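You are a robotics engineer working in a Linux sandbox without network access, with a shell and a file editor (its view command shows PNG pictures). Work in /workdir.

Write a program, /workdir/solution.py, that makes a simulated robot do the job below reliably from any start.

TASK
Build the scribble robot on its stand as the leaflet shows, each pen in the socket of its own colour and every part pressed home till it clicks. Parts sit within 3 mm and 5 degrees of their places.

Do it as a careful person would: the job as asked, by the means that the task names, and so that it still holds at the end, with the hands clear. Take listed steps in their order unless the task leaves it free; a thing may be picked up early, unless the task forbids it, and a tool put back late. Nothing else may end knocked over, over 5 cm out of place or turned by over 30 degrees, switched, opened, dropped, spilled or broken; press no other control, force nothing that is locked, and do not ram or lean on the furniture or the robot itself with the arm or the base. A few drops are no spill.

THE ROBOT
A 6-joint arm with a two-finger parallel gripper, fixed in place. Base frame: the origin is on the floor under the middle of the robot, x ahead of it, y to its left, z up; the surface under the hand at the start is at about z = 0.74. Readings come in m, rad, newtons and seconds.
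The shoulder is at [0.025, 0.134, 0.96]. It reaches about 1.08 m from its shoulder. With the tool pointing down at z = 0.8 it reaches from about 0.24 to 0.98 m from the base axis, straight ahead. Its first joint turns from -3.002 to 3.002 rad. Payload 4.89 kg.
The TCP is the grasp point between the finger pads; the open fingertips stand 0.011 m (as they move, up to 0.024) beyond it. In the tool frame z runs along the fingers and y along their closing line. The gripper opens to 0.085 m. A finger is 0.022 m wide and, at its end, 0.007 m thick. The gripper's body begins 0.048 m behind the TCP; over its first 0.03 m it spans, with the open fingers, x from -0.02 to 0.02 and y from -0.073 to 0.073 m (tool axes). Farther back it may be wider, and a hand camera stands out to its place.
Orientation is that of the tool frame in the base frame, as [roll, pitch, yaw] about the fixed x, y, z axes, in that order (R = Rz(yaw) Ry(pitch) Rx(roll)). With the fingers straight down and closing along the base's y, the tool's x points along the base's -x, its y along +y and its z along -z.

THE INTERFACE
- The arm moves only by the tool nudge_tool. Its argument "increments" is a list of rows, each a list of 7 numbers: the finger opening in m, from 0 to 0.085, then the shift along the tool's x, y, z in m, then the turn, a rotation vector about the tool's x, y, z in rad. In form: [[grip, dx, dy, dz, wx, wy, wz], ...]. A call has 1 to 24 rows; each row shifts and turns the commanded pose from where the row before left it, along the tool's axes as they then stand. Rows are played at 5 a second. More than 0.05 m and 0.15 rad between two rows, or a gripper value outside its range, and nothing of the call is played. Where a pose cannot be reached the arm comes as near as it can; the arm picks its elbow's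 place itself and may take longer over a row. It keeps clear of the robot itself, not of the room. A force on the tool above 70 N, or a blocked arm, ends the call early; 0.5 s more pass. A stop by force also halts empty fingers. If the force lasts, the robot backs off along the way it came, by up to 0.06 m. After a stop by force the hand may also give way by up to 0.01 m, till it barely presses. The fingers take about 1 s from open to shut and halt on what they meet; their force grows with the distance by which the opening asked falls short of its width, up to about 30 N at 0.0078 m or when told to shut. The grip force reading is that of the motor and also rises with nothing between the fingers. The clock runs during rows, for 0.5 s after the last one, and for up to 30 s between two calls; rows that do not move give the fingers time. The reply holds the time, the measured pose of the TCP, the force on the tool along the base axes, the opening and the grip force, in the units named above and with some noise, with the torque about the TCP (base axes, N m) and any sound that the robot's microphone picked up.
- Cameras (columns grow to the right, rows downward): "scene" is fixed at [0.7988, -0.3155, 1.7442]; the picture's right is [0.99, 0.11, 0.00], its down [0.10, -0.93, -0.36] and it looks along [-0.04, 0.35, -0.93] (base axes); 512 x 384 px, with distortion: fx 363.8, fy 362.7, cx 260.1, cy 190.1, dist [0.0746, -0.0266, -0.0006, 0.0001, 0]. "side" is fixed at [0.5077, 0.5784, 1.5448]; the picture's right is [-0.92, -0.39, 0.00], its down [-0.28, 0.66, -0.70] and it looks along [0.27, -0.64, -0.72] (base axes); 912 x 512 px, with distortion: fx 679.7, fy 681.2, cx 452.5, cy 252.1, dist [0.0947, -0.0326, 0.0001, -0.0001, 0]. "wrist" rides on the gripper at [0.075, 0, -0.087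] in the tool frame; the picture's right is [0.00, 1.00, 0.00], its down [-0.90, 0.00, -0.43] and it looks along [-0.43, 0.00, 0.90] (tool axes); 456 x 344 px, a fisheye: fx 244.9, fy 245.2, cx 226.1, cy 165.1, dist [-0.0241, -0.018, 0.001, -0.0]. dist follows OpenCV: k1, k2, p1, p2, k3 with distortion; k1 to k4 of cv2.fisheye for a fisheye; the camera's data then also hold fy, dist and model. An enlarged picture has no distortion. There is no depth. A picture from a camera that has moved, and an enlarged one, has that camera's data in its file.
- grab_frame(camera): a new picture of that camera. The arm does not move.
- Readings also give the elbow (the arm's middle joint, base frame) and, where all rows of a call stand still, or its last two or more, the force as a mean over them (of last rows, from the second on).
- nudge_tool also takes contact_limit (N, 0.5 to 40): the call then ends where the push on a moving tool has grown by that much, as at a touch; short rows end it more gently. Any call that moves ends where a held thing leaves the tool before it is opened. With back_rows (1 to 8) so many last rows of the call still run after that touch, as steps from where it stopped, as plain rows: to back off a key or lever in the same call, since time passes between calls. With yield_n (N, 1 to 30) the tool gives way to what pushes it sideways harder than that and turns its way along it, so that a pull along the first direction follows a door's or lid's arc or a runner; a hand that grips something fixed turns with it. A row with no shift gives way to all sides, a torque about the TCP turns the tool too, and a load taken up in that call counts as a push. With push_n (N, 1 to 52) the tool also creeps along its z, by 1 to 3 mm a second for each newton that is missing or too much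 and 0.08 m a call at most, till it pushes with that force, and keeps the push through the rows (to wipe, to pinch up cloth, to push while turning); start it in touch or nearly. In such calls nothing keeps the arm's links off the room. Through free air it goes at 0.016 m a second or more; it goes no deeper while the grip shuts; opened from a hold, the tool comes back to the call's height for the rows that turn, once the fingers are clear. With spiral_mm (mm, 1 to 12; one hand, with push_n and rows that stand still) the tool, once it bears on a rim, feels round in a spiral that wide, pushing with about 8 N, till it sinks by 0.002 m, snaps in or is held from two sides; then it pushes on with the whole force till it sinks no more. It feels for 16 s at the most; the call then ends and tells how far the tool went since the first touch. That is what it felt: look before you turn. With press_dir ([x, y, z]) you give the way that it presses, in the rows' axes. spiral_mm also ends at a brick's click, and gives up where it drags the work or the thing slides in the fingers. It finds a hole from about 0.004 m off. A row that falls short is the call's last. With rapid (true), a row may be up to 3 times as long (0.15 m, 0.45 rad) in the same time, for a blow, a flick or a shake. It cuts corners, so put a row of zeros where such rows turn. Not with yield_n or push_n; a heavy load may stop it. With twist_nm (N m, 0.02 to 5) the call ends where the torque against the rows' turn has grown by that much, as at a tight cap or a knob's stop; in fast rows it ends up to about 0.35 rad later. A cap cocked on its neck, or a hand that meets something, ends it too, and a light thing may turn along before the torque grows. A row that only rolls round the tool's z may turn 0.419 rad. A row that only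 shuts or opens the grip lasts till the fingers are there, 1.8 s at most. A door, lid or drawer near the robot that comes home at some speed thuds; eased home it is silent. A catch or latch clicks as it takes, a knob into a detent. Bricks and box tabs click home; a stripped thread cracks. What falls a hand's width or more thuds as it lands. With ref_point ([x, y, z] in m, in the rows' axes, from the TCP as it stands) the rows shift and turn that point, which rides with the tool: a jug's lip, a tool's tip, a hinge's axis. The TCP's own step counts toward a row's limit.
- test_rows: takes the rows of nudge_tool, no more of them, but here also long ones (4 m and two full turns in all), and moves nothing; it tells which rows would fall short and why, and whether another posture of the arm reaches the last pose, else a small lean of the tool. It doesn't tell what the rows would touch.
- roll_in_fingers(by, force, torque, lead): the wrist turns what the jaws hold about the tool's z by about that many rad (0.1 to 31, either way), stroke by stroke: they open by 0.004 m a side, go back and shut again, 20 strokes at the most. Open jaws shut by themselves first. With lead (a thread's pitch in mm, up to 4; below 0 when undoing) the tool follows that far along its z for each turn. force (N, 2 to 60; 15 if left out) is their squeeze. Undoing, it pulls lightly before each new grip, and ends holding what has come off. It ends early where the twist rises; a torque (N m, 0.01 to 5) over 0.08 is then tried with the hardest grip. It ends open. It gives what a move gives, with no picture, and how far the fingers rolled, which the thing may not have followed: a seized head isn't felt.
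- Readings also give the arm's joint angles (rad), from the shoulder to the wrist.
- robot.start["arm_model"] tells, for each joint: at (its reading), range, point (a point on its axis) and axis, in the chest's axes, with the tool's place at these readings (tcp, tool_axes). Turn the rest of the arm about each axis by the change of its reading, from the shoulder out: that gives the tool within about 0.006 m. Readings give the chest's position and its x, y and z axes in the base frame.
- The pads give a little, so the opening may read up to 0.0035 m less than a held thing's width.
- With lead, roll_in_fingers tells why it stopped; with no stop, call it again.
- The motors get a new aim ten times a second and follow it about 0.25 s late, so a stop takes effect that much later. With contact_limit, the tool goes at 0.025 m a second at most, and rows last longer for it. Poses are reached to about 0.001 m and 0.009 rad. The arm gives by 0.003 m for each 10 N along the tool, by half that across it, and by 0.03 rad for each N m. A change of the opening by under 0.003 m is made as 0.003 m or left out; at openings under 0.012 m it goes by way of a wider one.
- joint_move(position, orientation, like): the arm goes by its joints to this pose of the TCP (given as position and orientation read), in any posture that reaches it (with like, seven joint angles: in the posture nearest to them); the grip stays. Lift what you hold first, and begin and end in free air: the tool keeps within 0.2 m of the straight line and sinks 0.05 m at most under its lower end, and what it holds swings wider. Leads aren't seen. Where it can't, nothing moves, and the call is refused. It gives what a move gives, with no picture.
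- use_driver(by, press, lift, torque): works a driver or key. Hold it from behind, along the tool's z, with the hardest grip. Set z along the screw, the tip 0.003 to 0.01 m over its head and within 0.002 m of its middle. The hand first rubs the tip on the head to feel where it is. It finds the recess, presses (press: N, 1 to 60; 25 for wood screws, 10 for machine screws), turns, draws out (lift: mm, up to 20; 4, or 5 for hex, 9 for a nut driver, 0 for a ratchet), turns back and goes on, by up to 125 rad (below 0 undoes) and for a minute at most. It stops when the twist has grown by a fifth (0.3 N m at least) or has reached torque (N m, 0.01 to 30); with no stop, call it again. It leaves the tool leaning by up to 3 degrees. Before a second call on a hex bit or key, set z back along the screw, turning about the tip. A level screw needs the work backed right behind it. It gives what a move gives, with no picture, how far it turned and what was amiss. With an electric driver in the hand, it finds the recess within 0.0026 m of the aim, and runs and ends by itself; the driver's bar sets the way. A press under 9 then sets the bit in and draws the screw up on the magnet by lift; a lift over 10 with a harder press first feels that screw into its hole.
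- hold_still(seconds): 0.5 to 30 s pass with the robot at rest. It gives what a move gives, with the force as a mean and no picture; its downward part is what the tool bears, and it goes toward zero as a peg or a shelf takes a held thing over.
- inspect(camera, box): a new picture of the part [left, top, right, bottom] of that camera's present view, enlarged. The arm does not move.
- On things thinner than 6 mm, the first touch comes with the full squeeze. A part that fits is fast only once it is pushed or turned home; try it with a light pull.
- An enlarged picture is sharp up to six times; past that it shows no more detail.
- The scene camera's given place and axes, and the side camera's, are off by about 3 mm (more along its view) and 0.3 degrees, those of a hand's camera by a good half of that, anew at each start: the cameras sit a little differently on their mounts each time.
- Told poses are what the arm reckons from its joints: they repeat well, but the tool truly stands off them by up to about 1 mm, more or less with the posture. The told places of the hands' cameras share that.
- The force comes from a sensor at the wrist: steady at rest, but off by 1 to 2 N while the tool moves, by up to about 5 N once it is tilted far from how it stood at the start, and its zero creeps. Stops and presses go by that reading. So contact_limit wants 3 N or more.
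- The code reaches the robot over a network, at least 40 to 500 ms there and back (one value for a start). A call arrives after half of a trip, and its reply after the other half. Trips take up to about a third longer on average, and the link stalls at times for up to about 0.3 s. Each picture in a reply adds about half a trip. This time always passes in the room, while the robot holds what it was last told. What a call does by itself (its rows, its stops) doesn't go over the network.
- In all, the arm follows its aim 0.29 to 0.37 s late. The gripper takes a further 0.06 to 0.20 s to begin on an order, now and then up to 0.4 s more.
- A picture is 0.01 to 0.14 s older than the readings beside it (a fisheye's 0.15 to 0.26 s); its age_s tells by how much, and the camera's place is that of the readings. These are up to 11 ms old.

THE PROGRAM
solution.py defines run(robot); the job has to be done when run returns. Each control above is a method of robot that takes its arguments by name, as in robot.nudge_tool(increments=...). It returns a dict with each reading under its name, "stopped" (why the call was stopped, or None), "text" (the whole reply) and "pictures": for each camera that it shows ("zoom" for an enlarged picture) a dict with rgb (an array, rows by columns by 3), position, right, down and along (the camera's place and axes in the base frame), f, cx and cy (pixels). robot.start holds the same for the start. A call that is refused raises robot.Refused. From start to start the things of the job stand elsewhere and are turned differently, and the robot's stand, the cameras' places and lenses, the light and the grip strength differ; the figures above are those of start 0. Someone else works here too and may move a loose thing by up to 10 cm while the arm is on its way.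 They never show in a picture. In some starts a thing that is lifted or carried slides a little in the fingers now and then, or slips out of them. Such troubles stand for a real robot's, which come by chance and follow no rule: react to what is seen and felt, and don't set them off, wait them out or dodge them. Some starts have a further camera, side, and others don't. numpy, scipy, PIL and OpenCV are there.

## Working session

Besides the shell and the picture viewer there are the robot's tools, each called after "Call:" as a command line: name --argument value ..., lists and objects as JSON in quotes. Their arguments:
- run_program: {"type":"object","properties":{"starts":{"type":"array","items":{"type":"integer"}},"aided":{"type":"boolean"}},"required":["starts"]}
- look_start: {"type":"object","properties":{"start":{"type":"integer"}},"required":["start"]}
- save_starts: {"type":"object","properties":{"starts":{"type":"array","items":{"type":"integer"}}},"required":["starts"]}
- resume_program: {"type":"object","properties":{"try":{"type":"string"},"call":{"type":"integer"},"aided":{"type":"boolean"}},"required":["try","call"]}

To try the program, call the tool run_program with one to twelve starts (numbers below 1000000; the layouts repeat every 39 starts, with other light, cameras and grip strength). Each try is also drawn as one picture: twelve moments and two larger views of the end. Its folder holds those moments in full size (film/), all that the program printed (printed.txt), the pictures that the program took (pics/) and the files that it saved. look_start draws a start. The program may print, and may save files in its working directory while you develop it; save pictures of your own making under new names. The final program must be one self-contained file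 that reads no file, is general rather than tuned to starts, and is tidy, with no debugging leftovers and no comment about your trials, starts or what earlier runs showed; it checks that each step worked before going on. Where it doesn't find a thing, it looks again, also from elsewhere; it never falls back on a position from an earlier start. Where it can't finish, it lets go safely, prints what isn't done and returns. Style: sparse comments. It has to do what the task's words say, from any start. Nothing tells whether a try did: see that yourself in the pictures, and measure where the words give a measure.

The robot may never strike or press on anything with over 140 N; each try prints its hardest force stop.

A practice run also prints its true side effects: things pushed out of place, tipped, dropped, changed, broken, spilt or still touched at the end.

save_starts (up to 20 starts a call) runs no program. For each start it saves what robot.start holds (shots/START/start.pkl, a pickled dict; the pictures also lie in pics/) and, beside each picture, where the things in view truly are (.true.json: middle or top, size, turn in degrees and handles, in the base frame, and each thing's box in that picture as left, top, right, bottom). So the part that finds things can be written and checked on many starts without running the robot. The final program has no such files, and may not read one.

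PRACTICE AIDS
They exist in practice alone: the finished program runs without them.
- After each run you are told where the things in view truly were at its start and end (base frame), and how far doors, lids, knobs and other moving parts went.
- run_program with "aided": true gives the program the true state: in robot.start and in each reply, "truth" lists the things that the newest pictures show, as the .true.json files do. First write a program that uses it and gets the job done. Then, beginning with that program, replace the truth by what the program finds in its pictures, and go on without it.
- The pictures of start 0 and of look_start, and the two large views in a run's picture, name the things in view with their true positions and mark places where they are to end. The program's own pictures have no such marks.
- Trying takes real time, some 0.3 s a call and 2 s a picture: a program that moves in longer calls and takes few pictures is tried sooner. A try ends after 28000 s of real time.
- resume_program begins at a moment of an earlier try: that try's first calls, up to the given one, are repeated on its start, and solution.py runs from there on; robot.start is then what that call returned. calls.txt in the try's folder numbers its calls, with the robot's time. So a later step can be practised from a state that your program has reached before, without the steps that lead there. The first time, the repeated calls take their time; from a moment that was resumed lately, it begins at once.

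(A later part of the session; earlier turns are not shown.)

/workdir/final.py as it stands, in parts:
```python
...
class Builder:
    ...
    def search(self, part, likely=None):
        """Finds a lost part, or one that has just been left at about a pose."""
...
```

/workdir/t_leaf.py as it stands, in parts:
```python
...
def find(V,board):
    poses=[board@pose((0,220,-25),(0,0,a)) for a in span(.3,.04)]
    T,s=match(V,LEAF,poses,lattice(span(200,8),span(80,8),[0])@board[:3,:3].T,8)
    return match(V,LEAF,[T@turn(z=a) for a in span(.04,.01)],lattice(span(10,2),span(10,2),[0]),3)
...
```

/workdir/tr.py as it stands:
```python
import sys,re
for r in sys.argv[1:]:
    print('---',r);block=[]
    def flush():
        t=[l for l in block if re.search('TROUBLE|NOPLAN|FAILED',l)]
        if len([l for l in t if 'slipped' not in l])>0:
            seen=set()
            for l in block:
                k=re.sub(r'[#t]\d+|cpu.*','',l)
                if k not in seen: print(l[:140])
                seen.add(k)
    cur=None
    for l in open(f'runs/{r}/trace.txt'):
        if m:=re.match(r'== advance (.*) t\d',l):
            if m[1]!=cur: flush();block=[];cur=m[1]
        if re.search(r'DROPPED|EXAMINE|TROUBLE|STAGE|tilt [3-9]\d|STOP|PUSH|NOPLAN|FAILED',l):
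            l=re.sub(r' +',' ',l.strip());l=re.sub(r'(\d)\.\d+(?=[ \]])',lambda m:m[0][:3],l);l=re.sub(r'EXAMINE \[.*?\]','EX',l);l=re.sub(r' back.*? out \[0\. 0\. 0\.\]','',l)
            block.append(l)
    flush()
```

```bash
cd /workdir && awk '/DROPPED purple/,0' runs/026_start115/trace.txt | cut -c1-190 | head -30; echo; awk '/DROPPED blue/,0' runs/026_start119/trace.txt | cut -c1-190 | head -40
```

```text
  DROPPED purple pen cross at row 6 of 13
!! TROUBLE in insert it slipped out of the fingers
== locate_deck t1208 call 467
  #159 deck  sc 0.68 sh 0.96  d [-0.44 -0.19  0.59] [-0.1 -0.1  2.9]
  leaflet None
== advance purple pen t1213 call 470
== search purple pen t1213 call 470
  #165 EXAMINE [-60. -65.  11.] n 3 low -0.5 score 0.87 [-61.63 -66.36   7.96] axis [ 0.56 -0.82  0.03] cpu 18.1
  plan STAGE [  72.71 -112.36    6.02] [ 68.5  87.1 108.7] ROUGH w 17.5 25.5 tips [-6.4 -1.6  6.3] tilt 0/0 back 45 out [0. 0. 0.] cpu 12.1
  #166 purple pen sc 0.24 sh 0.44  on board [-107.96    9.76    5.51] [90.5  6.2 38.9]
    t1293 5  F [0.2, 0.4, 0.1] gap 26.0 ff 0 
  #166 grip d [0. 0. 0.] [-0. -0.  0.] 
    t1298 12 [-69.74 -45.31  56.42] [90.9 11.  43.5] F [0.4, 0.5, -1.5] gap 9.2 ff 43 
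== lay_down purple pen t1298 call 491
    t1304 [ 64.04 -66.13 159.66] [78.5 64.  96.8] F [-1.6, 0.1, 6.5] gap 0.0 ff 35 !STOP stopped in row 13: the held thing left the tool; the commanded pose is
!! TROUBLE in lay_down it slipped out of the fingers
== locate_deck t1304 call 493
    t1307  F [0.5, 0.4, -0.8] gap 85.1 ff 0 heard: thud 
  #168 deck  sc 0.21 sh 0.19  d [ 5.9   7.72 -1.26] [-0.   0.   6.8]
  #169 deck  sc 0.28 sh 0.22  d [25.45  0.26 -0.74] [-0.  0.  1.]
  #171 deck  sc 0.23 sh 0.28  d [ 0.12 11.6  -0.24] [ 0.  -0.1  3.9]
  #172 deck  sc 0.30 sh 0.25  d [15.72 10.61 -0.21] [-0.   0.   4.2]
  #174 deck  sc 0.23 sh 0.26  d [5.51 1.49 0.39] [-0. -0.  7.]
  #175 deck  sc 0.30 sh 0.23  d [22.54 -1.94 -0.58] [ 0.  -0.   7.9]
  #177 deck  sc 0.37 sh 0.38  d [-0.16 -8.14 -0.34] [ 0.  -0.   6.9]
  #178 deck  sc 0.40 sh 0.39  d [ 10.2  -10.85  -0.45] [ 0.  -0.  13.8]
  #181 deck  sc 0.18 sh 0.19  d [-0.12 12.56  0.11] [-0.   0.  -7.4]
  #182 deck  sc 0.25 sh 0.20  d [22.5  -2.    0.41] [-0.   0.  10.8]
!! TROUBLE in locate_deck the deck was not found
FAILED purple pen the deck was not found

  DROPPED blue pen cross at row 11 of 17
!! TROUBLE in insert it slipped out of the fingers
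== locate_deck t1720 call 740
  #243 deck  sc 0.64 sh 0.91  d [-0.65 -1.28  1.13] [-0.1 -0.1  3.1]
  leaflet None
== advance blue pen t1724 call 743
== search blue pen t1724 call 743
  #249 EXAMINE [-10.  30.  65.] n 3 low 47.8 score 0.54 [-25.52  27.08  58.77] axis [-0.98  0.   -0.21] cpu 20.2
  #262 EXAMINE [30. 25. 71.] n 3 low 59.0 score 0.86 [40.65 26.46 67.68] axis [ 1.   -0.03  0.04] cpu 20.2
  plan STAGE [ 82.73 -78.25   5.45] [73.4 63.2 74. ] ROUGH w 28.2 36.2 tips [-0.7 -0.5 95.3] tilt 34/34 back 45 out [0. 0. 0.] cpu 27.0
  #263 blue pen sc 0.77 sh 0.94  on board [-47.69  28.86  64.49] [73.4 63.3 74.1]
    t1874 5  F [-0.7, -0.5, -0.4] gap 36.7 ff 0 
  #263 grip d [-0. -0.  0.] [ 0. -0.  0.] 
    t1879 12 [-86.8   61.09 112.32] [73.1 62.9 74.2] F [-0.8, -0.1, -3.0] gap 13.5 ff 45 
== lay_down blue pen t1879 call 792
  #263 grip d [-0. -0.  0.] [ 0. -0.  0.] 
!! TROUBLE in lay_down it slipped out of the fingers
== locate_deck t1884 call 795
    t1886  F [-0.9, -0.1, -1.0] gap 0.0 ff 36 !STOP stopped in row 4: the held thing left the tool; the commanded pose is 
!! TROUBLE in locate_deck the arm was stopped on its way
FAILED blue pen the arm was stopped on its way
== advance red pen t1894 call 799
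  plan direct  w 16.0 30.0 tips [ 0. -0. 82.] tilt 0/0 back 45 out [0. 0. 0.] cpu 0.2
  #264 red pen sc 0.84 sh 0.99  on board [-244.54   34.24   -0.  ] [-0.1 -0.   0. ]
  plan direct  w 16.0 30.0 tips [ 0. -0. 82.] tilt 0/0 back 45 out [0. 0. 0.] cpu 0.1
  #265 red pen sc 0.86 sh 0.98  on board [-244.55   34.11   -0.  ] [-0.1 -0.  -0. ]
    t1903 5  F [-0.7, -0.4, 0.3] gap 30.5 ff 0 
  #266 grip 0.80/0.90 0.81/0.90 d [-0.02 -0.31  0.01] [ 0.3  0.1 -0.1] 
    t1909 12 [-202.94   67.02   51.7 ] [ 0.4  0.1 -0.4] F [-0.4, -0.8, -1.0] gap 15.9 ff 44 
== insert red pen t1909 call 808
  DROPPED red pen cross at row 1 of 13
!! TROUBLE in insert it slipped out of the fingers
== locate_deck t1914 call 810
  #268 deck  sc 0.16 sh 0.11  d [  1.23 -11.78  -0.47] [ 0.   0.  -7.3]
  #269 deck  sc 0.23 sh 0.09  d [  4.71 -22.5   -0.39] [-0.   0.  -3.7]
  #271 deck  sc 0.14 sh 0.12  d [ -1.07 -11.49  -0.14] [-0.   0.  -7.1]
  #272 deck  sc 0.24 sh 0.12  d [  0.29 -26.01   0.84] [ 0.  -0.   4.8]
  #274 deck  sc 0.21 sh 0.22  d [12.48  0.07 -0.32] [ 0.1  0.1 -6.4]
  #275 deck  sc 0.25 sh 0.16  d [13.32 12.29  0.74] [ 0.  -0.  13.9]
  #278 deck  sc 0.18 sh 0.13  d [ 1.97 -9.83 -0.23] [-0.   0.   3.6]
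```

```bash
cd /workdir && awk '/DROPPED blue/,0' runs/026_start116/trace.txt | cut -c1-190 | head -75
```

```text
  DROPPED blue pen cross at row 6 of 17
!! TROUBLE in insert it slipped out of the fingers
== locate_deck t2363 call 955
  #317 deck  sc 0.66 sh 0.96  d [-0.99  1.6   1.02] [-0.1 -0.  -2.4]
  leaflet [ 31.5 184.8 -25. ] [0.  0.  0.6]
== advance blue pen t2367 call 958
== search blue pen t2367 call 958
  #323 EXAMINE [-55. -55.   5.] n 3 low -0.4 score 0.92 [-57.76 -52.83   8.25] axis [ 0.75 -0.66  0.04] cpu 17.0
  plan STAGE [ 96.99 -42.16   5.41] [68.9 55.1 16. ] ROUGH w 17.0 25.0 tips [-0.7 -4.7 10.7] tilt 0/0 back 45 out [-7.78  6.29  3.  ] cpu 11.8
  #324 blue pen sc 0.73 sh 1.00  on board [-124.5     5.59    4.97] [68.9 55.2 16. ]
    t2438 5  F [1.0, -0.2, -0.4] gap 24.9 ff 0 
  #324 grip d [ 0. -0. -0.] [-0.  0.  0.] 
    t2443 12 [-175.99   38.55   58.36] [69.4 54.8 15.3] F [0.9, 0.1, -1.4] gap 12.0 ff 44 
== lay_down blue pen t2443 call 978
  #324 grip d [ 0. -0. -0.] [-0.  0.  0.] 
    t2451 [ 56.51 -10.1   54.51] [69.  53.3 16.1] F [-2.5, 0.5, 4.4] gap 12.0 ff 45 !STOP stopped in row 6: the force on the tool passed its limit at 78 N (the 
    t2452 4 [ 56.42 -10.2   54.51] [69.  53.2 16.3] F [1.6, -0.4, 1.7] gap 12.0 ff 44 touch
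== search blue pen t2455 call 984
  #327 EXAMINE [ 165. -100.   61.] n 3 low -0.5 score 0.55 [192.3  -64.48   7.88] axis [ 0.65 -0.76  0.02] cpu 12.3
  #343 EXAMINE [195. -60.   5.] n 3 low -0.4 score 0.87 [196.14 -60.43   8.38] axis [ 0.75 -0.66  0.04] cpu 10.3
== advance blue pen t2562 call 1028
  plan STAGE [180.41 -39.34   7.96] [ 35.3 -84.9  35.3]  w 16.0 30.0 tips [-1.8 -0.  87.2] tilt 23/25 back 45 out [0. 0. 0.] cpu 36.3
  #344 blue pen sc 0.77 sh 1.00  on board [129.54  -1.79   4.93] [100.8 -38.1 105. ]
    t2605 5  F [0.4, -0.1, -2.7] gap 30.3 ff 0 
  #345 grip 0.74/0.95 0.79/0.95 d [ 0.56  0.06 -0.11] [-0.5 -0.2  0. ] 
    t2611 12 [88.5  29.29 57.  ] [100.3 -39.2 104. ] F [1.0, -0.3, -2.3] gap 15.9 ff 44 
== lay_down blue pen t2611 call 1036
  #346 grip 0.85/0.98 0.86/0.98 d [-0.46  0.17 -0.11] [ 0.1 -0.1 -0. ] 
    t2624 4 [138.25  -9.19   7.03] [ 35.1 -85.1  34.9] F [1.6, 0.0, 2.0] gap 15.9 ff 44 touch
== search blue pen t2627 call 1044
  #349 EXAMINE [ 118. -103.    8.] n 3 low -0.2 score 0.85 [ 118.79 -102.95    8.47] axis [-0.7  -0.71  0.04] cpu 18.6
== advance blue pen t2641 call 1051
  plan direct  w 16.0 30.0 tips [ 3.7 -0.  82.4] tilt 58/30 back 45 out [0. 0. 0.] cpu 0.1
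  #350 blue pen sc 0.82 sh 0.97  on board [181.16 -39.86   5.24] [ 34.5 -82.9  35.8]
    t2676 5  F [1.5, 0.5, 0.6] gap 29.7 ff 0 
  #351 grip 0.82/0.98 0.82/0.97 d [0.03 0.07 0.04] [ 0.1 -0.2 -0.1] 
    t2682 12 [139.05  -9.73  56.4 ] [ 34.3 -83.2  35.1] F [1.5, 0.1, 0.1] gap 15.6 ff 44 
== insert blue pen t2682 call 1060
    t2700 [  0.08  -1.22 121.07] [-0.4  0.4  0.3] F [-0.6, 0.4, -3.8] gap 15.6 ff 44 
    t2701 [  0.01  -1.29 120.97] [-0.4  0.4  0.3] F [-0.4, 0.4, -3.7] gap 15.6 ff 44 
  #352 deck  sc 0.08 sh 0.11  d [-4.74  4.1  -0.23] [-0.   0.  -4.8]
!! TROUBLE in insert the deck is not where it was seen
== locate_deck t2701 call 1066
  #354 deck  sc 0.06 sh 0.05  d [  0.52 -11.67  -0.1 ] [-0.  -0.  -6.5]
  #355 deck  sc 0.12 sh 0.06  d [ -8.65 -18.97  -0.05] [-0.  -0.  -2.4]
  #357 deck  sc 0.13 sh 0.07  d [9.03 4.14 0.12] [0.  0.  6.6]
  #358 deck  sc 0.22 sh 0.08  d [15.99  8.94 -0.16] [ 0.   0.  13.1]
  #360 deck  sc 0.17 sh 0.14  d [-3.92  4.48  0.27] [ 0.  -0.   4.2]
  #361 deck  sc 0.19 sh 0.15  d [ 5.64 11.74  0.26] [ 0.  -0.   3.7]
  #363 deck  sc 0.15 sh 0.29  d [9.49 2.12 0.03] [-0.   0.   1.6]
  #364 deck  sc 0.26 sh 0.32  d [21.44  4.22  0.24] [0. 0. 2.]
    t2742 [-120.     16.95  190.35] [ -36.3  -14.1 -131.2] F [0.5, 0.6, -0.7] gap 0.0 ff 28 !STOP stopped in row 24: the held thing left the tool; the commanded pose is
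!! TROUBLE in locate_deck it slipped out of the fingers
FAILED blue pen it slipped out of the fingers
== advance red pen t2745 call 1086
  plan direct  w 16.0 30.0 tips [ 0. -0. 82.] tilt 0/0 back 45 out [0. 0. 0.] cpu 0.3
  #365 red pen sc 0.26 sh 0.05  on board [-253.22   34.02    0.  ] [-0.1 -0.  -0. ]
!! TROUBLE in advance it is not where it was seen
== locate_deck t2750 call 1088
  #367 deck  sc 0.07 sh 0.08  d [ -0.06 -13.    -0.39] [-0.  -0.  -6.6]
  #368 deck  sc 0.12 sh 0.09  d [  0.58 -25.69   0.63] [-0.  -0.  -3.5]
  #370 deck  sc 0.14 sh 0.07  d [6.36 6.37 0.2 ] [0.  0.  5.9]
  #371 deck  sc 0.20 sh 0.11  d [19.65  5.31 -0.64] [ 0.  0. 13.]
  #373 deck  sc 0.20 sh 0.23  d [11.61 -1.11  0.02] [-0.  -0.   5.5]
  #374 deck  sc 0.25 sh 0.24  d [23.46 -2.19  0.03] [-0.1  0.  -4.2]
  #376 deck  sc 0.20 sh 0.32  d [ 6.98  5.33 -0.54] [-0.  -0.  -4.3]
  #377 deck  sc 0.27 sh 0.32  d [19.23  6.37  0.12] [-0.   0.  12.1]
  #379 deck  sc 0.10 sh 0.17  d [-2.95  9.96  0.15] [-0.  -0.   4.8]
  #380 deck  sc 0.15 sh 0.19  d [-0.23 25.6   0.37] [ 0.   0.  10.6]
!! TROUBLE in locate_deck the deck was not found
FAILED red pen the deck was not found
```

View /workdir/runs/026_start116/film.png

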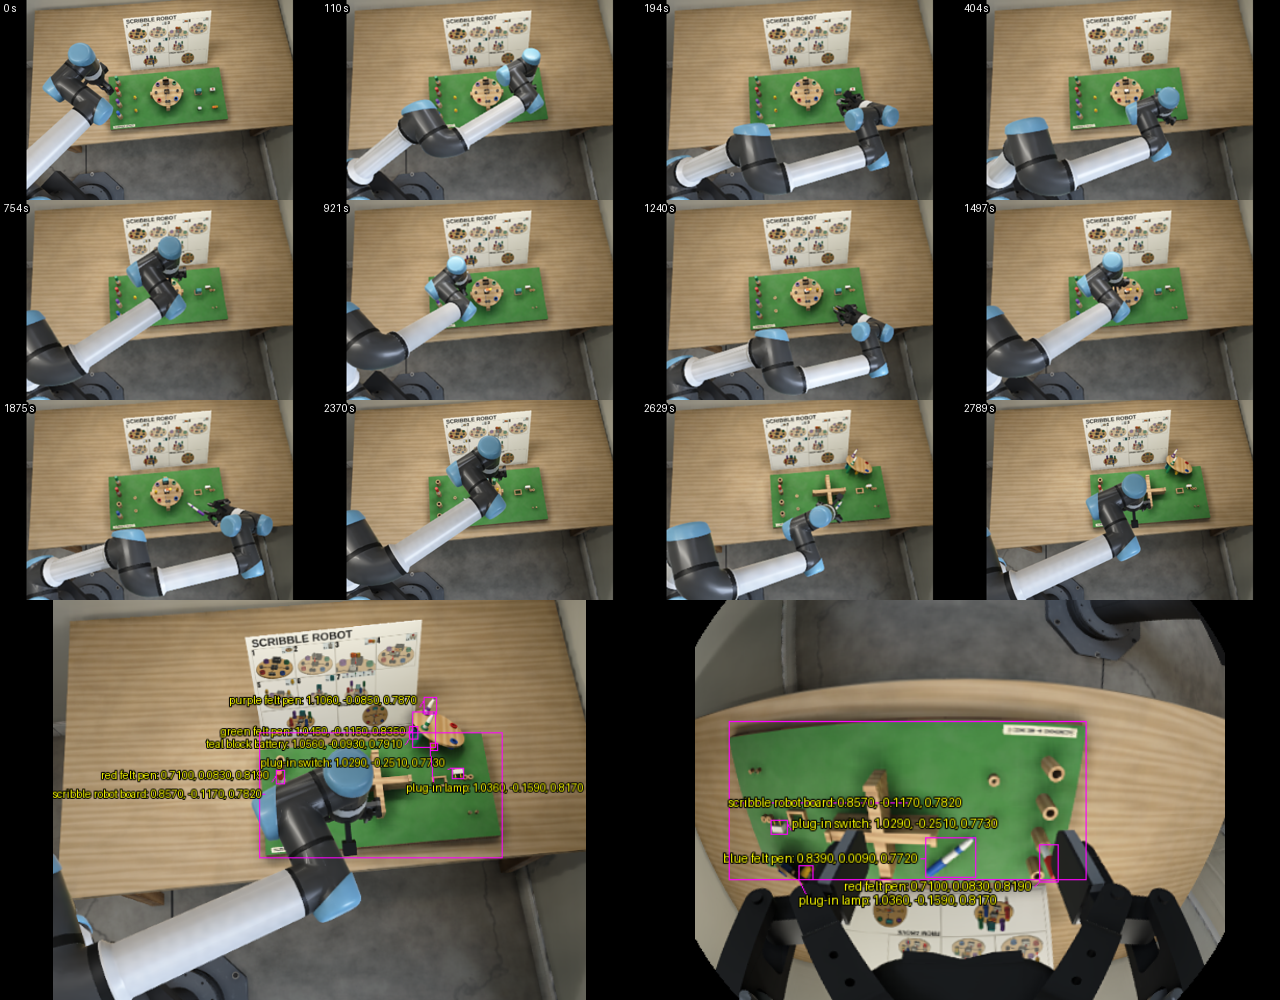

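```bash
cd /workdir && cat > t_pics.py <<'EOF'
import sys,pickle,numpy as np,cv2
run=sys.argv[1];r,s=run.split('_');L=pickle.load(open(f'runs/{r}_start{s}/log.pkl','rb'))
ims=[]
for n in map(int,sys.argv[2:]):
    im=L[n]['pic']['rgb'];h=400;im=cv2.resize(im,(int(im.shape[1]*h/im.shape[0]),h));im=cv2.copyMakeBorder(im,0,0,0,max(0,532-im.shape[1]),0)[:,:532].copy()
    cv2.putText(im,'%d %s t%.0f'%(n,L[n]['tag'],L[n]['t']),(5,20),0,.6,(255,255,0),2);ims.append(im)
while len(ims)%3: ims.append(0*ims[0])
cv2.imwrite('v/a.png',np.vstack([np.hstack(ims[i:i+3]) for i in range(0,len(ims),3)])[...,::-1])
EOF
python3 t_pics.py 026_116 347 348 349 351 352 353; sed -n 1055,1070p runs/026_start116/calls.txt
```

```text
1055 2538.5 s grab_frame
1056 2542.9 s nudge_tool
1057 2543.0 s grab_frame
1058 2548.8 s nudge_tool
1059 2551.0 s nudge_tool
1060 2551.1 s grab_frame
1061 2553.4 s nudge_tool
1062 2553.6 s inspect
1063 2557.8 s nudge_tool
1064 2557.9 s inspect
1065 2562.2 s nudge_tool
1066 2562.4 s inspect
1067 2598.1 s nudge_tool
1068 2601.9 s nudge_tool
1069 2602.1 s inspect
1070 2603.3 s nudge_tool
```

View /workdir/v/a.png

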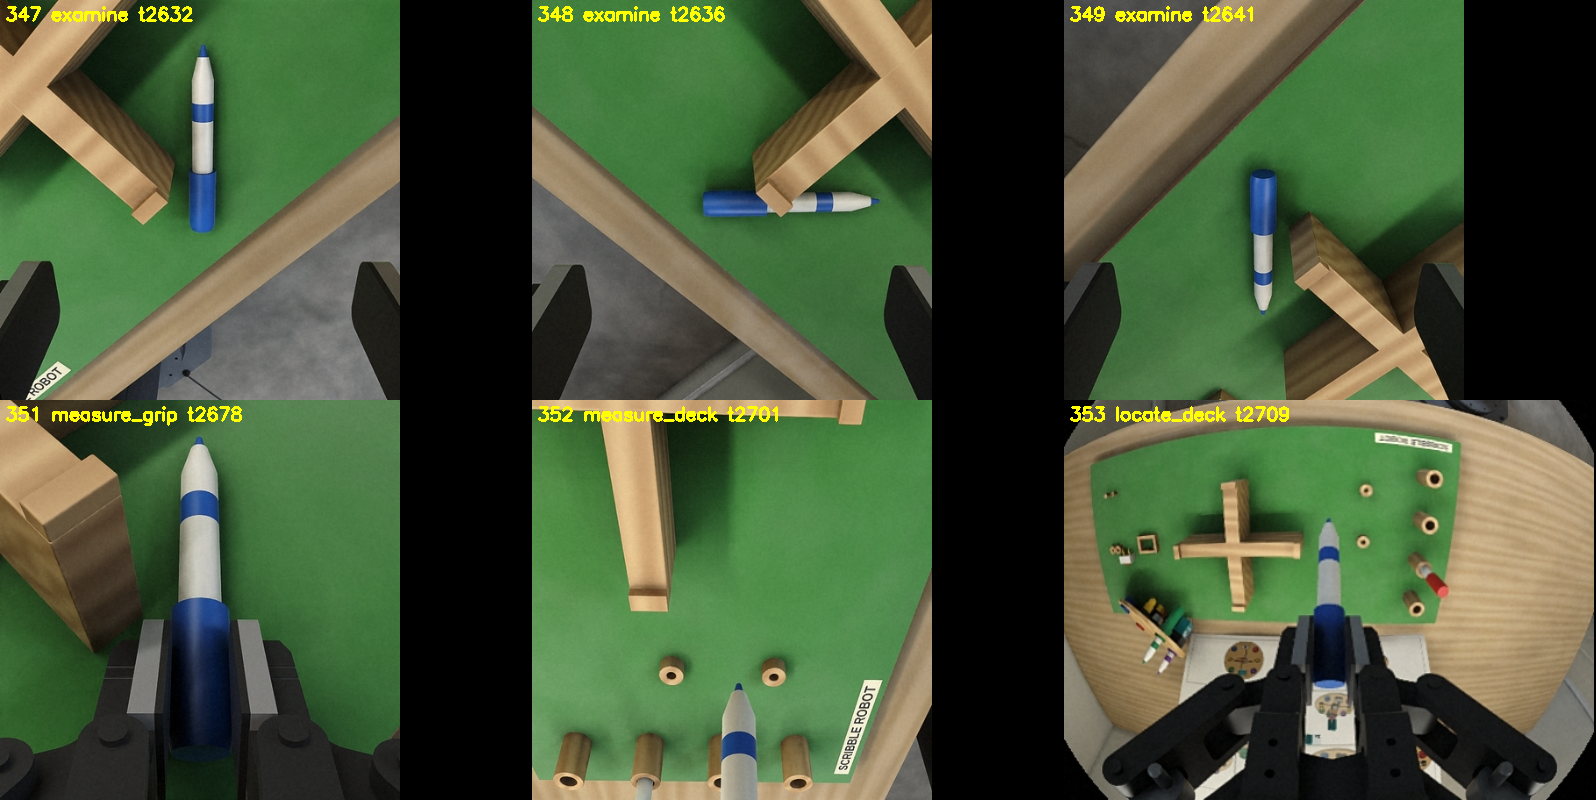

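```bash
cd /workdir && grep -H "ROUGH" runs/02[3-6]*/trace.txt | sed 's/runs\///; s/\/trace.txt: */ /' | cut -c1-200 > /tmp/r.txt; python3 - <<'EOF'
import re,glob
for f in sorted(glob.glob('runs/02[3-6]*/trace.txt')):
    L=open(f).read().splitlines()
    for i,l in enumerate(L):
        if 'ROUGH' in l:
            ex=[x for x in L[:i] if 'EXAMINE' in x][-1];name=[x for x in L[:i] if '== advance' in x][-1][11:22]
            nxt=next((x for x in L[i+1:] if 'EXAMINE' in x or 'TROUBLE' in x),'')
            gap=[re.search(r'gap ([\d.]+)',x)[1] for x in L[i+1:i+6] if 'gap' in x]
            print(f.split('/')[1],name,re.sub(r' +',' ',ex[ex.find('score'):ex.find('cpu')]),re.sub(r' +',' ',l[l.find('ROUGH'):l.find('cpu')]),gap,'=>',nxt[nxt.find('score'):][:12] if 'EXAM' in nxt else nxt)
EOF
sed -i "s/02\[1-4\]/026/" t_pendrops.py; python3 t_pendrops.py | sed 's/array//'
```

```text
023_start46 first lamp  score 0.66 [-106.03 -3.56 6.78] axis [ 0.89 -0.46 0. ]  ROUGH w 15.8 23.8 tips [-0.3 -4.3 9.3] tilt 0/0 back 45 out [0. 0. 0.]  ['23.9', '13.7'] => score 0.65 [
023_start46 battery t83 score 0.70 [197.3 -13.62 13.83] axis [ 0.98 0.18 -0. ]  ROUGH w 33.2 41.2 tips [ 1.8 3.5 32.7] tilt 0/0 back 45 out [0. 0. 0.]  ['40.9', '27.9'] => score 0.74 [
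023_start55 switch t158 score 0.64 [259.41 58.17 8.17] axis [-0.49 0.87 0. ]  ROUGH w 28.1 36.1 tips [-0.1 -0.2 17.5] tilt 34/34 back 45 out [0. 0. 0.]  ['36.5', '28.2'] => score 0.69 [
023_start63 weight t227 score 0.66 [ -44.51 -103.6 5.82] axis [ 0.48 -0.88 -0. ]  ROUGH w 12.3 20.3 tips [-0.7 -3.7 16.6] tilt 0/0 back 45 out [0. 0. 0.]  ['20.4', '12.0'] => score 0.65 [
023_start63 first lamp  score 0.66 [-43.29 -10.6 65.87] axis [ 0.81 -0.59 -0.03]  ROUGH w 17.2 25.2 tips [ 3.1 -4.3 9.8] tilt 0/0 back 45 out [0. 0. 0.]  ['24.8', '14.0'] => score 0.69 [
024_start60 battery t72 score 0.76 [258.54 -2.04 13.11] axis [-1. -0.07 0.01]  ROUGH w 19.3 27.3 tips [-3.9 -0.3 15.4] tilt 17/17 back 45 out [0. 0. 0.]  ['27.5', '17.3'] => score 0.72 [
024_start73 second lamp score 0.74 [-66.9 -15.38 6.68] axis [ 0.85 -0.52 -0. ]  ROUGH w 28.4 36.4 tips [-0.1 3.6 19.3] tilt 52/52 back 45 out [-29. 7.69 3. ]  ['36.4'] => !! TROUBLE in advance the fingers did not close on it
026_start113 first lamp  score 0.77 [-19.7 -2.98 65.67] axis [-0.09 -1. -0.01]  ROUGH w 15.4 23.4 tips [-1.2 -4. 24.2] tilt 0/0 back 45 out [0. 0. 0.]  ['23.6', '13.9'] => score 0.78 [
026_start113 second lamp score 0.75 [-76.44 34.96 7.41] axis [-0.8 -0.6 -0.01]  ROUGH w 24.4 32.4 tips [-8.6 -1.6 25. ] tilt 17/17 back 45 out [-4.55 8.9 3. ]  ['32.0', '24.0'] => !! TROUBLE in lay_down it slipped out of the fingers
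026_start114 switch t343 score 0.70 [366.57 -55.53 -17.15] axis [-0.38 0.93 -0.01]  ROUGH w 28.5 36.5 tips [ 0.1 2.8 18.3] tilt 17/17 back 45 out [0. 0. 0.]  ['36.8', '28.3'] => score 0.70 [
026_start115 second lamp score 0.67 [-96.8 32.99 7.4 ] axis [ 0.59 0.81 -0. ]  ROUGH w 31.6 39.6 tips [ 4.7 -4.1 17.4] tilt 0/0 back 45 out [0. 0. 0.]  ['40.0'] => !! TROUBLE in advance the fingers did not close on it
026_start115 purple pen  score 0.87 [-61.63 -66.36 7.96] axis [ 0.56 -0.82 0.03]  ROUGH w 17.5 25.5 tips [-6.4 -1.6 6.3] tilt 0/0 back 45 out [0. 0. 0.]  ['26.0', '9.2'] => !! TROUBLE in lay_down it slipped out of the fingers
026_start116 first lamp  score 0.76 [-125.36 30.83 6.87] axis [ 0.6 0.8 -0.01]  ROUGH w 22.0 30.0 tips [ 0.1 -4.1 19.5] tilt 0/0 back 45 out [0. 0. 0.]  ['30.3', '14.1'] => score 0.77 [
026_start116 green pen t score 0.84 [-213.82 -20.96 8.37] axis [ 0.21 -0.98 0.04]  ROUGH w 18.5 26.5 tips [ -0.1 1.5 101.3] tilt 52/52 back 45 out [0. 0. 0.]  ['26.1'] => !! TROUBLE in advance the fingers did not close on it
026_start116 green pen t score 0.83 [-220.03 -13.6 7.92] axis [ 0.13 -0.99 0.04]  ROUGH w 25.0 33.0 tips [ 4.1 0.6 100.2] tilt 34/34 back 45 out [0. 0. 0.]  ['33.3'] => !! TROUBLE in advance the fingers did not close on it
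026_start116 green pen t score 0.81 [-224.59 -2.56 8.22] axis [ 0.04 -1. 0.04]  ROUGH w 39.7 47.7 tips [ 9.1 -5. 91.2] tilt 17/17 back 45 out [0. 0. 0.]  ['48.3', '40.5'] => score 0.86 [
026_start116 blue pen t2 score 0.92 [-57.76 -52.83 8.25] axis [ 0.75 -0.66 0.04]  ROUGH w 17.0 25.0 tips [-0.7 -4.7 10.7] tilt 0/0 back 45 out [-7.78 6.29 3. ]  ['24.9', '12.0'] => score 0.55 [
026_start117 switch t294 score 0.78 [234.54 -25.34 10.75] axis [-0.25 0.37 -0.89]  ROUGH w 20.2 28.2 tips [ 5.4 -1.3 18.4] tilt 34/34 back 45 out [0. 0. 0.]  ['28.4', '15.9'] => score 0.45 [
026_start117 second lamp score 0.71 [-111.41 23.55 7.42] axis [ 0.64 0.77 -0. ]  ROUGH w 27.2 35.2 tips [-1.2 -4. 18.4] tilt 0/0 back 45 out [0. 0. 0.]  ['35.6', '14.0'] => score 0.77 [
026_start117 battery t11 score 0.69 [174.28 58.31 8.4 ] axis [-0.71 0.71 -0. ]  ROUGH w 33.3 41.3 tips [ 0.5 3.6 22.8] tilt 17/17 back 45 out [0. 0. 0.]  ['41.6', '26.5'] => score 0.74 [
026_start118 first lamp  score 0.79 [-149.75 -45.8 7.33] axis [-0.91 0.42 -0.02]  ROUGH w 17.0 25.0 tips [-4.8 -2.3 9.7] tilt 0/0 back 45 out [0. 0. 0.]  ['25.2', '16.9'] => score 0.71 [
026_start119 switch t253 score 0.74 [243.66 -55.67 7.75] axis [-0.81 0.59 -0.01]  ROUGH w 28.5 36.5 tips [ 1.8 3.9 22.1] tilt 0/0 back 45 out [0. 0. 0.]  ['36.5', '28.4'] => score 0.73 [
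026_start119 first lamp  score 0.64 [-31.75 17.14 65.9 ] axis [ 0.66 0.75 -0. ]  ROUGH w 21.2 29.2 tips [-0.1 -4.1 19.4] tilt 0/0 back 45 out [0. 0. 0.]  ['29.7'] => !! TROUBLE in advance the fingers did not close on it
026_start119 blue pen t1 score 0.86 [40.65 26.46 67.68] axis [ 1. -0.03 0.04]  ROUGH w 28.2 36.2 tips [-0.7 -0.5 95.3] tilt 34/34 back 45 out [0. 0. 0.]  ['36.7', '13.5'] => !! TROUBLE in lay_down it slipped out of the fingers
026_start120 green pen t score 0.85 [ 0.28 37.36 67.82] axis [0.99 0.1 0.04]  ROUGH w 12.1 20.1 tips [ 2.7 -2.6 9.9] tilt 0/0 back 45 out [0. 0. 0.]  ['20.2', '11.9'] => score 0.85 [
026_start113 purple cross 2 13 from [-200.   -8.] -> (([-111.,   47.,    9.]), '[0.95 0.31 0.04]') 
026_start113 green cross 0 17 from [-245.   94.] -> (([-153.,   28.,    9.]), '[ 0.83 -0.56  0.03]') 
026_start113 blue cross 10 17 from [-24. -44.] -> (([14., 38., 70.]), '[ 0.85  0.46 -0.24]') 
026_start113 red cross 1 13 from [-223.   27.] -> (([-165.,  -55.,   19.]), '[ 0.66 -0.73  0.2 ]') 
026_start114 purple cross 2 13 from [-200.   -8.] -> (([-108.,   64.,    9.]), '[1.   0.09 0.04]') 
026_start114 green cross 0 17 from [-245.   95.] -> (([-183.,    5.,    9.]), '[ 0.56 -0.83  0.03]') 
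026_start114 blue cross 9 17 from [-46. -48.] -> (([-144.,    1.,    9.]), '[0.02 1.   0.04]') 
026_start114 red cross 6 13 from [-110.  -10.] -> (([-92.,   9.,  63.]), '[ 0.72 -0.03  0.69]') 
026_start115 purple cross 6 13 from [-110.   27.] -> (([-62., -66.,   8.]), '[ 0.56 -0.82  0.03]') FAIL
026_start116 purple cross 7 13 from [-87.  35.] -> (([-263.,  198.,  -13.]), '[ 0.09  0.94 -0.33]') 
026_start116 green cross 0 17 from [-245.   94.] -> (([-214.,  -21.,    8.]), '[ 0.21 -0.98  0.04]') 
026_start116 blue cross 6 17 from [-112.  -61.] -> (([-58., -53.,   8.]), '[ 0.75 -0.66  0.04]') FAIL
026_start117 purple cross 6 13 from [-110.   26.] -> (([-83.,  46.,   8.]), '[ 0.9   0.42 -0.08]') 
026_start117 green cross 7 17 from [-91.  72.] -> (([-152.,  -92.,    9.]), '[-0.03 -1.    0.04]') 
026_start117 blue cross 7 17 from [-90. -57.] -> (([-82.,  16.,  80.]), '[0.45 0.09 0.89]') 
026_start117 red cross 6 13 from [-110.  -10.] -> (([-149.,  119.,    9.]), '[0.61 0.8  0.04]') 
026_start118 purple cross 6 13 from [-110.   26.] -> (([-233.,  131.,    9.]), '[-0.13  0.99  0.04]') 
026_start118 green cross 2 17 from [-201.   87.] -> (([-135.,  107.,    9.]), '[0.92 0.38 0.03]') 
026_start118 blue cross 11 17 from [ -2. -40.] -> (([ 32., -30.,  80.]), '[ 0.96 -0.2   0.2 ]') 
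026_start118 red cross 0 13 from [-245.   33.] -> (([-248.,   35.,   89.]), '[-0.05  0.03  1.  ]') 
026_start119 purple cross 7 13 from [-87.  35.] -> (([-81.,   7.,  79.]), '[ 0.46 -0.05  0.89]') 
026_start119 green cross 3 17 from [-179.   84.] -> (([-86., -25.,   9.]), '[ 0.92 -0.39 -0.08]') 
026_start119 blue cross 11 17 from [ -2. -40.] -> (([41., 26., 68.]), '[ 1.   -0.03  0.04]') FAIL
026_start119 red cross 1 13 from [-222.   27.] -> FAILED FAIL
026_start120 purple cross 2 13 from [-199.   -9.] -> (([-111.,   -0.,   10.]), '[ 0.98 -0.16 -0.14]') 
026_start120 green cross 8 17 from [-69.  68.] -> (([ 0., 37., 68.]), '[0.99 0.1  0.04]') 
026_start120 blue cross 2 17 from [-200.  -78.] -> (([-100.,   35.,    8.]), '[0.64 0.77 0.04]') 
026_start120 red cross 5 13 from [-132.   -3.] -> (([-225.,  193.,  -13.]), '[ 0.22  0.91 -0.34]') 
```

```bash
cd /workdir && python3 tr.py 026_start113 026_start118 026_start120 | cut -c1-150; awk '/DROPPED switch/,/FAILED switch/' runs/026_start116/trace.txt | grep -E "EXAM|plan|PLAN|TROUB" | cut -c1-170 | head
```

```text
--- 026_start113
DROPPED first lamp cross at row 6 of 13
!! TROUBLE in insert it slipped out of the fingers
#94 EX n 3 low 58.7 score 0.7 [-19.7 -2.9 65.6] axis [-0.0 -1. -0.0] cpu 14.9
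plan STAGE [141.9 -60.8 7.1] [90.3 -5.4 -2.8] ROUGH w 15.4 23.4 tips [-1.2 -4. 24.2] tilt 0/0 cpu 4.1
#98 EX n 3 low 0.3 score 0.7 [139.9 -77.0 7.3] axis [-0.2 -0.9 0. ] cpu 18.3
plan direct w 14.0 28.0 tips [ 3.7 -0. 12.9] tilt 60/30 cpu 0.1
!! TROUBLE in advance the fingers did not close on it
#108 EX n 2 low 53.1 score 0.1 [-63.7 -57.3 64.0] axis [-0.3 -0.6 0.6] cpu 9.0
#110 EX n 2 low 9.2 score 0.3 [-40.3 0.7 17.5] axis [0. 0.9 0.3] cpu 7.4
#114 EX n 2 low 0.2 score 0.0 [-55.3 17.0 14.1] axis [0. 0. 1.] cpu 6.2
#120 EX n 3 low 0.3 score 0.0 [-164.4 -56.8 7.2] axis [-0.2 0.9 -0. ] cpu 15.5
#126 EX n 3 low 0.3 score 0.7 [ 206.2 -136. 7.3] axis [0.7 0.6 0.0] cpu 11.8
plan STAGE [126.4 -66.2 6.9] [100.9 -41.7 100.9] w 14.0 28.0 tips [-3.1 -0. 14.6] tilt 15/15 cpu 1.6
#132 EX n 3 low 0.1 score 0.7 [138.3 -79.0 7.1] axis [ 0.7 -0.7 0. ] cpu 17.8
!! TROUBLE in insert its socket is out of reach
#144 EX n 3 low 2.7 score 0.7 [-164.7 9.8 16.7] axis [ 0. -0. 1.] cpu 18.0
DROPPED red pen cross at row 1 of 13
!! TROUBLE in insert it slipped out of the fingers
#339 EX n 3 low -0.2 score 0.9 [-165.2 -54.8 19.4] axis [ 0.6 -0.7 0.2 ] cpu 11.8
plan direct w 16.0 30.0 tips [ 1.5 -0. 83.2] tilt 59/20 cpu 0.1
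!! TROUBLE in advance the fingers did not close on it
#355 EX n 3 low -0.1 score 0.9 [-130.1 -3.8 8.6] axis [ 0.6 -0.8 0.0] cpu 18.1
plan STAGE [ 79.4 -39.5 7.9] [ 35.1 84.9 -35.1] w 16.0 30.0 tips [ 4. -0. 82.6] tilt 12/10 cpu 2.3
#361 EX n 3 low 0.0 score 0.9 [ 141.6 -102.5 8.6] axis [ 0.7 -0.7 0.0] cpu 15.6
plan direct w 16.0 30.0 tips [ 3.7 -0. 82.4] tilt 58/30 cpu 0.1
--- 026_start118
DROPPED purple pen cross at row 6 of 13
!! TROUBLE in insert it slipped out of the fingers
#161 EX n 3 low 0.4 score 0.8 [-233.0 131.3 9.2] axis [-0.1 0.9 0.0] cpu 15.6
NOPLAN cpu 18.2
!! TROUBLE in advance the hand cannot get at it
#169 EX n 3 low 0.6 score 0.8 [-233.1 131.2 9.3] axis [-0.1 0.9 0.0] cpu 16.6
plan direct w 16.0 30.0 tips [-1.1 -0. 83.1] tilt 38/50 cpu 0.2
--- 026_start120
DROPPED first lamp cross at row 1 of 13
!! TROUBLE in insert it slipped out of the fingers
#113 EX n 3 low -0.3 score 0.6 [-110.4 16.0 6.6] axis [ 0.9 0.1 -0.0] cpu 17.7
plan STAGE [126.4 -66.3 6.9] [101. -41.5 101. ] w 14.0 28.0 tips [-4. -0. 18.5] tilt 0/0 cpu 1.1
!! TROUBLE in advance the fingers did not close on it
#122 EX n 3 low -0.1 score 0.7 [-116.1 82.1 6.8] axis [-0.4 0.9 0. ] cpu 20.3
plan direct w 14.0 28.0 tips [ 2.1 -0. 12.1] tilt 45/45 cpu 0.1
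!! TROUBLE in insert it slipped out of the fingers
  #83 EXAMINE [215.  30.  17.] n 2 low 0.0 score 0.78 [218.55  32.62   9.15] axis [-0.05  0.97 -0.25] cpu 9.2
  NOPLAN cpu 11.6
!! TROUBLE in advance the hand cannot get at it
  #89 EXAMINE [220.  35.  11.] n 2 low -0.2 score 0.78 [218.65  32.77   8.89] axis [-0.05  0.97 -0.25] cpu 8.9
  NOPLAN cpu 11.0
!! TROUBLE in advance the hand cannot get at it
  #95 EXAMINE [220.  35.   5.] n 2 low -0.1 score 0.80 [218.37  32.65   9.06] axis [-0.05  0.97 -0.25] cpu 9.1
  NOPLAN cpu 12.2
!! TROUBLE in advance the hand cannot get at it
```

```bash
cd /workdir && export OMP_NUM_THREADS=1 OPENBLAS_NUM_THREADS=1; cat t_why2.py; python3 t_pics.py 026_116 81 82 83; python3 t_why2.py 026_116:83
```

```text
exec(open('t_why.py').read().split("if __name__=='__main__':\n  for a")[0])
def one(a):
    room,p,L,i=room_of(a);pl=Planner(room,p);t=time.time();r=pl.plan();B=inv(room.board)
    if r: o='direct' if r[2] else 'STAGE lean %.0f->%.0f'%(np.degrees(lean(p.T)),np.degrees(lean(r[1].T)));o+=' tilt %d/%d'%(tilt(r[0]),tilt(r[1]))+' ROUGH w%.0f'%r[0].grasp.width*r[0].grasp.rough
    else:
        o='FAIL'
    return '%s %s %s %s %.0fs'%(a,p.name,apply(B@p.T,p.kind.solids[0].middle).round(),o,time.time()-t)
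if __name__=='__main__':
    from multiprocessing import Pool
    with Pool(2) as P:
        for txt in P.imap(one,sys.argv[1:]): print(txt,flush=True)
026_116:83 switch [219.  33.   9.] FAIL 11s
```

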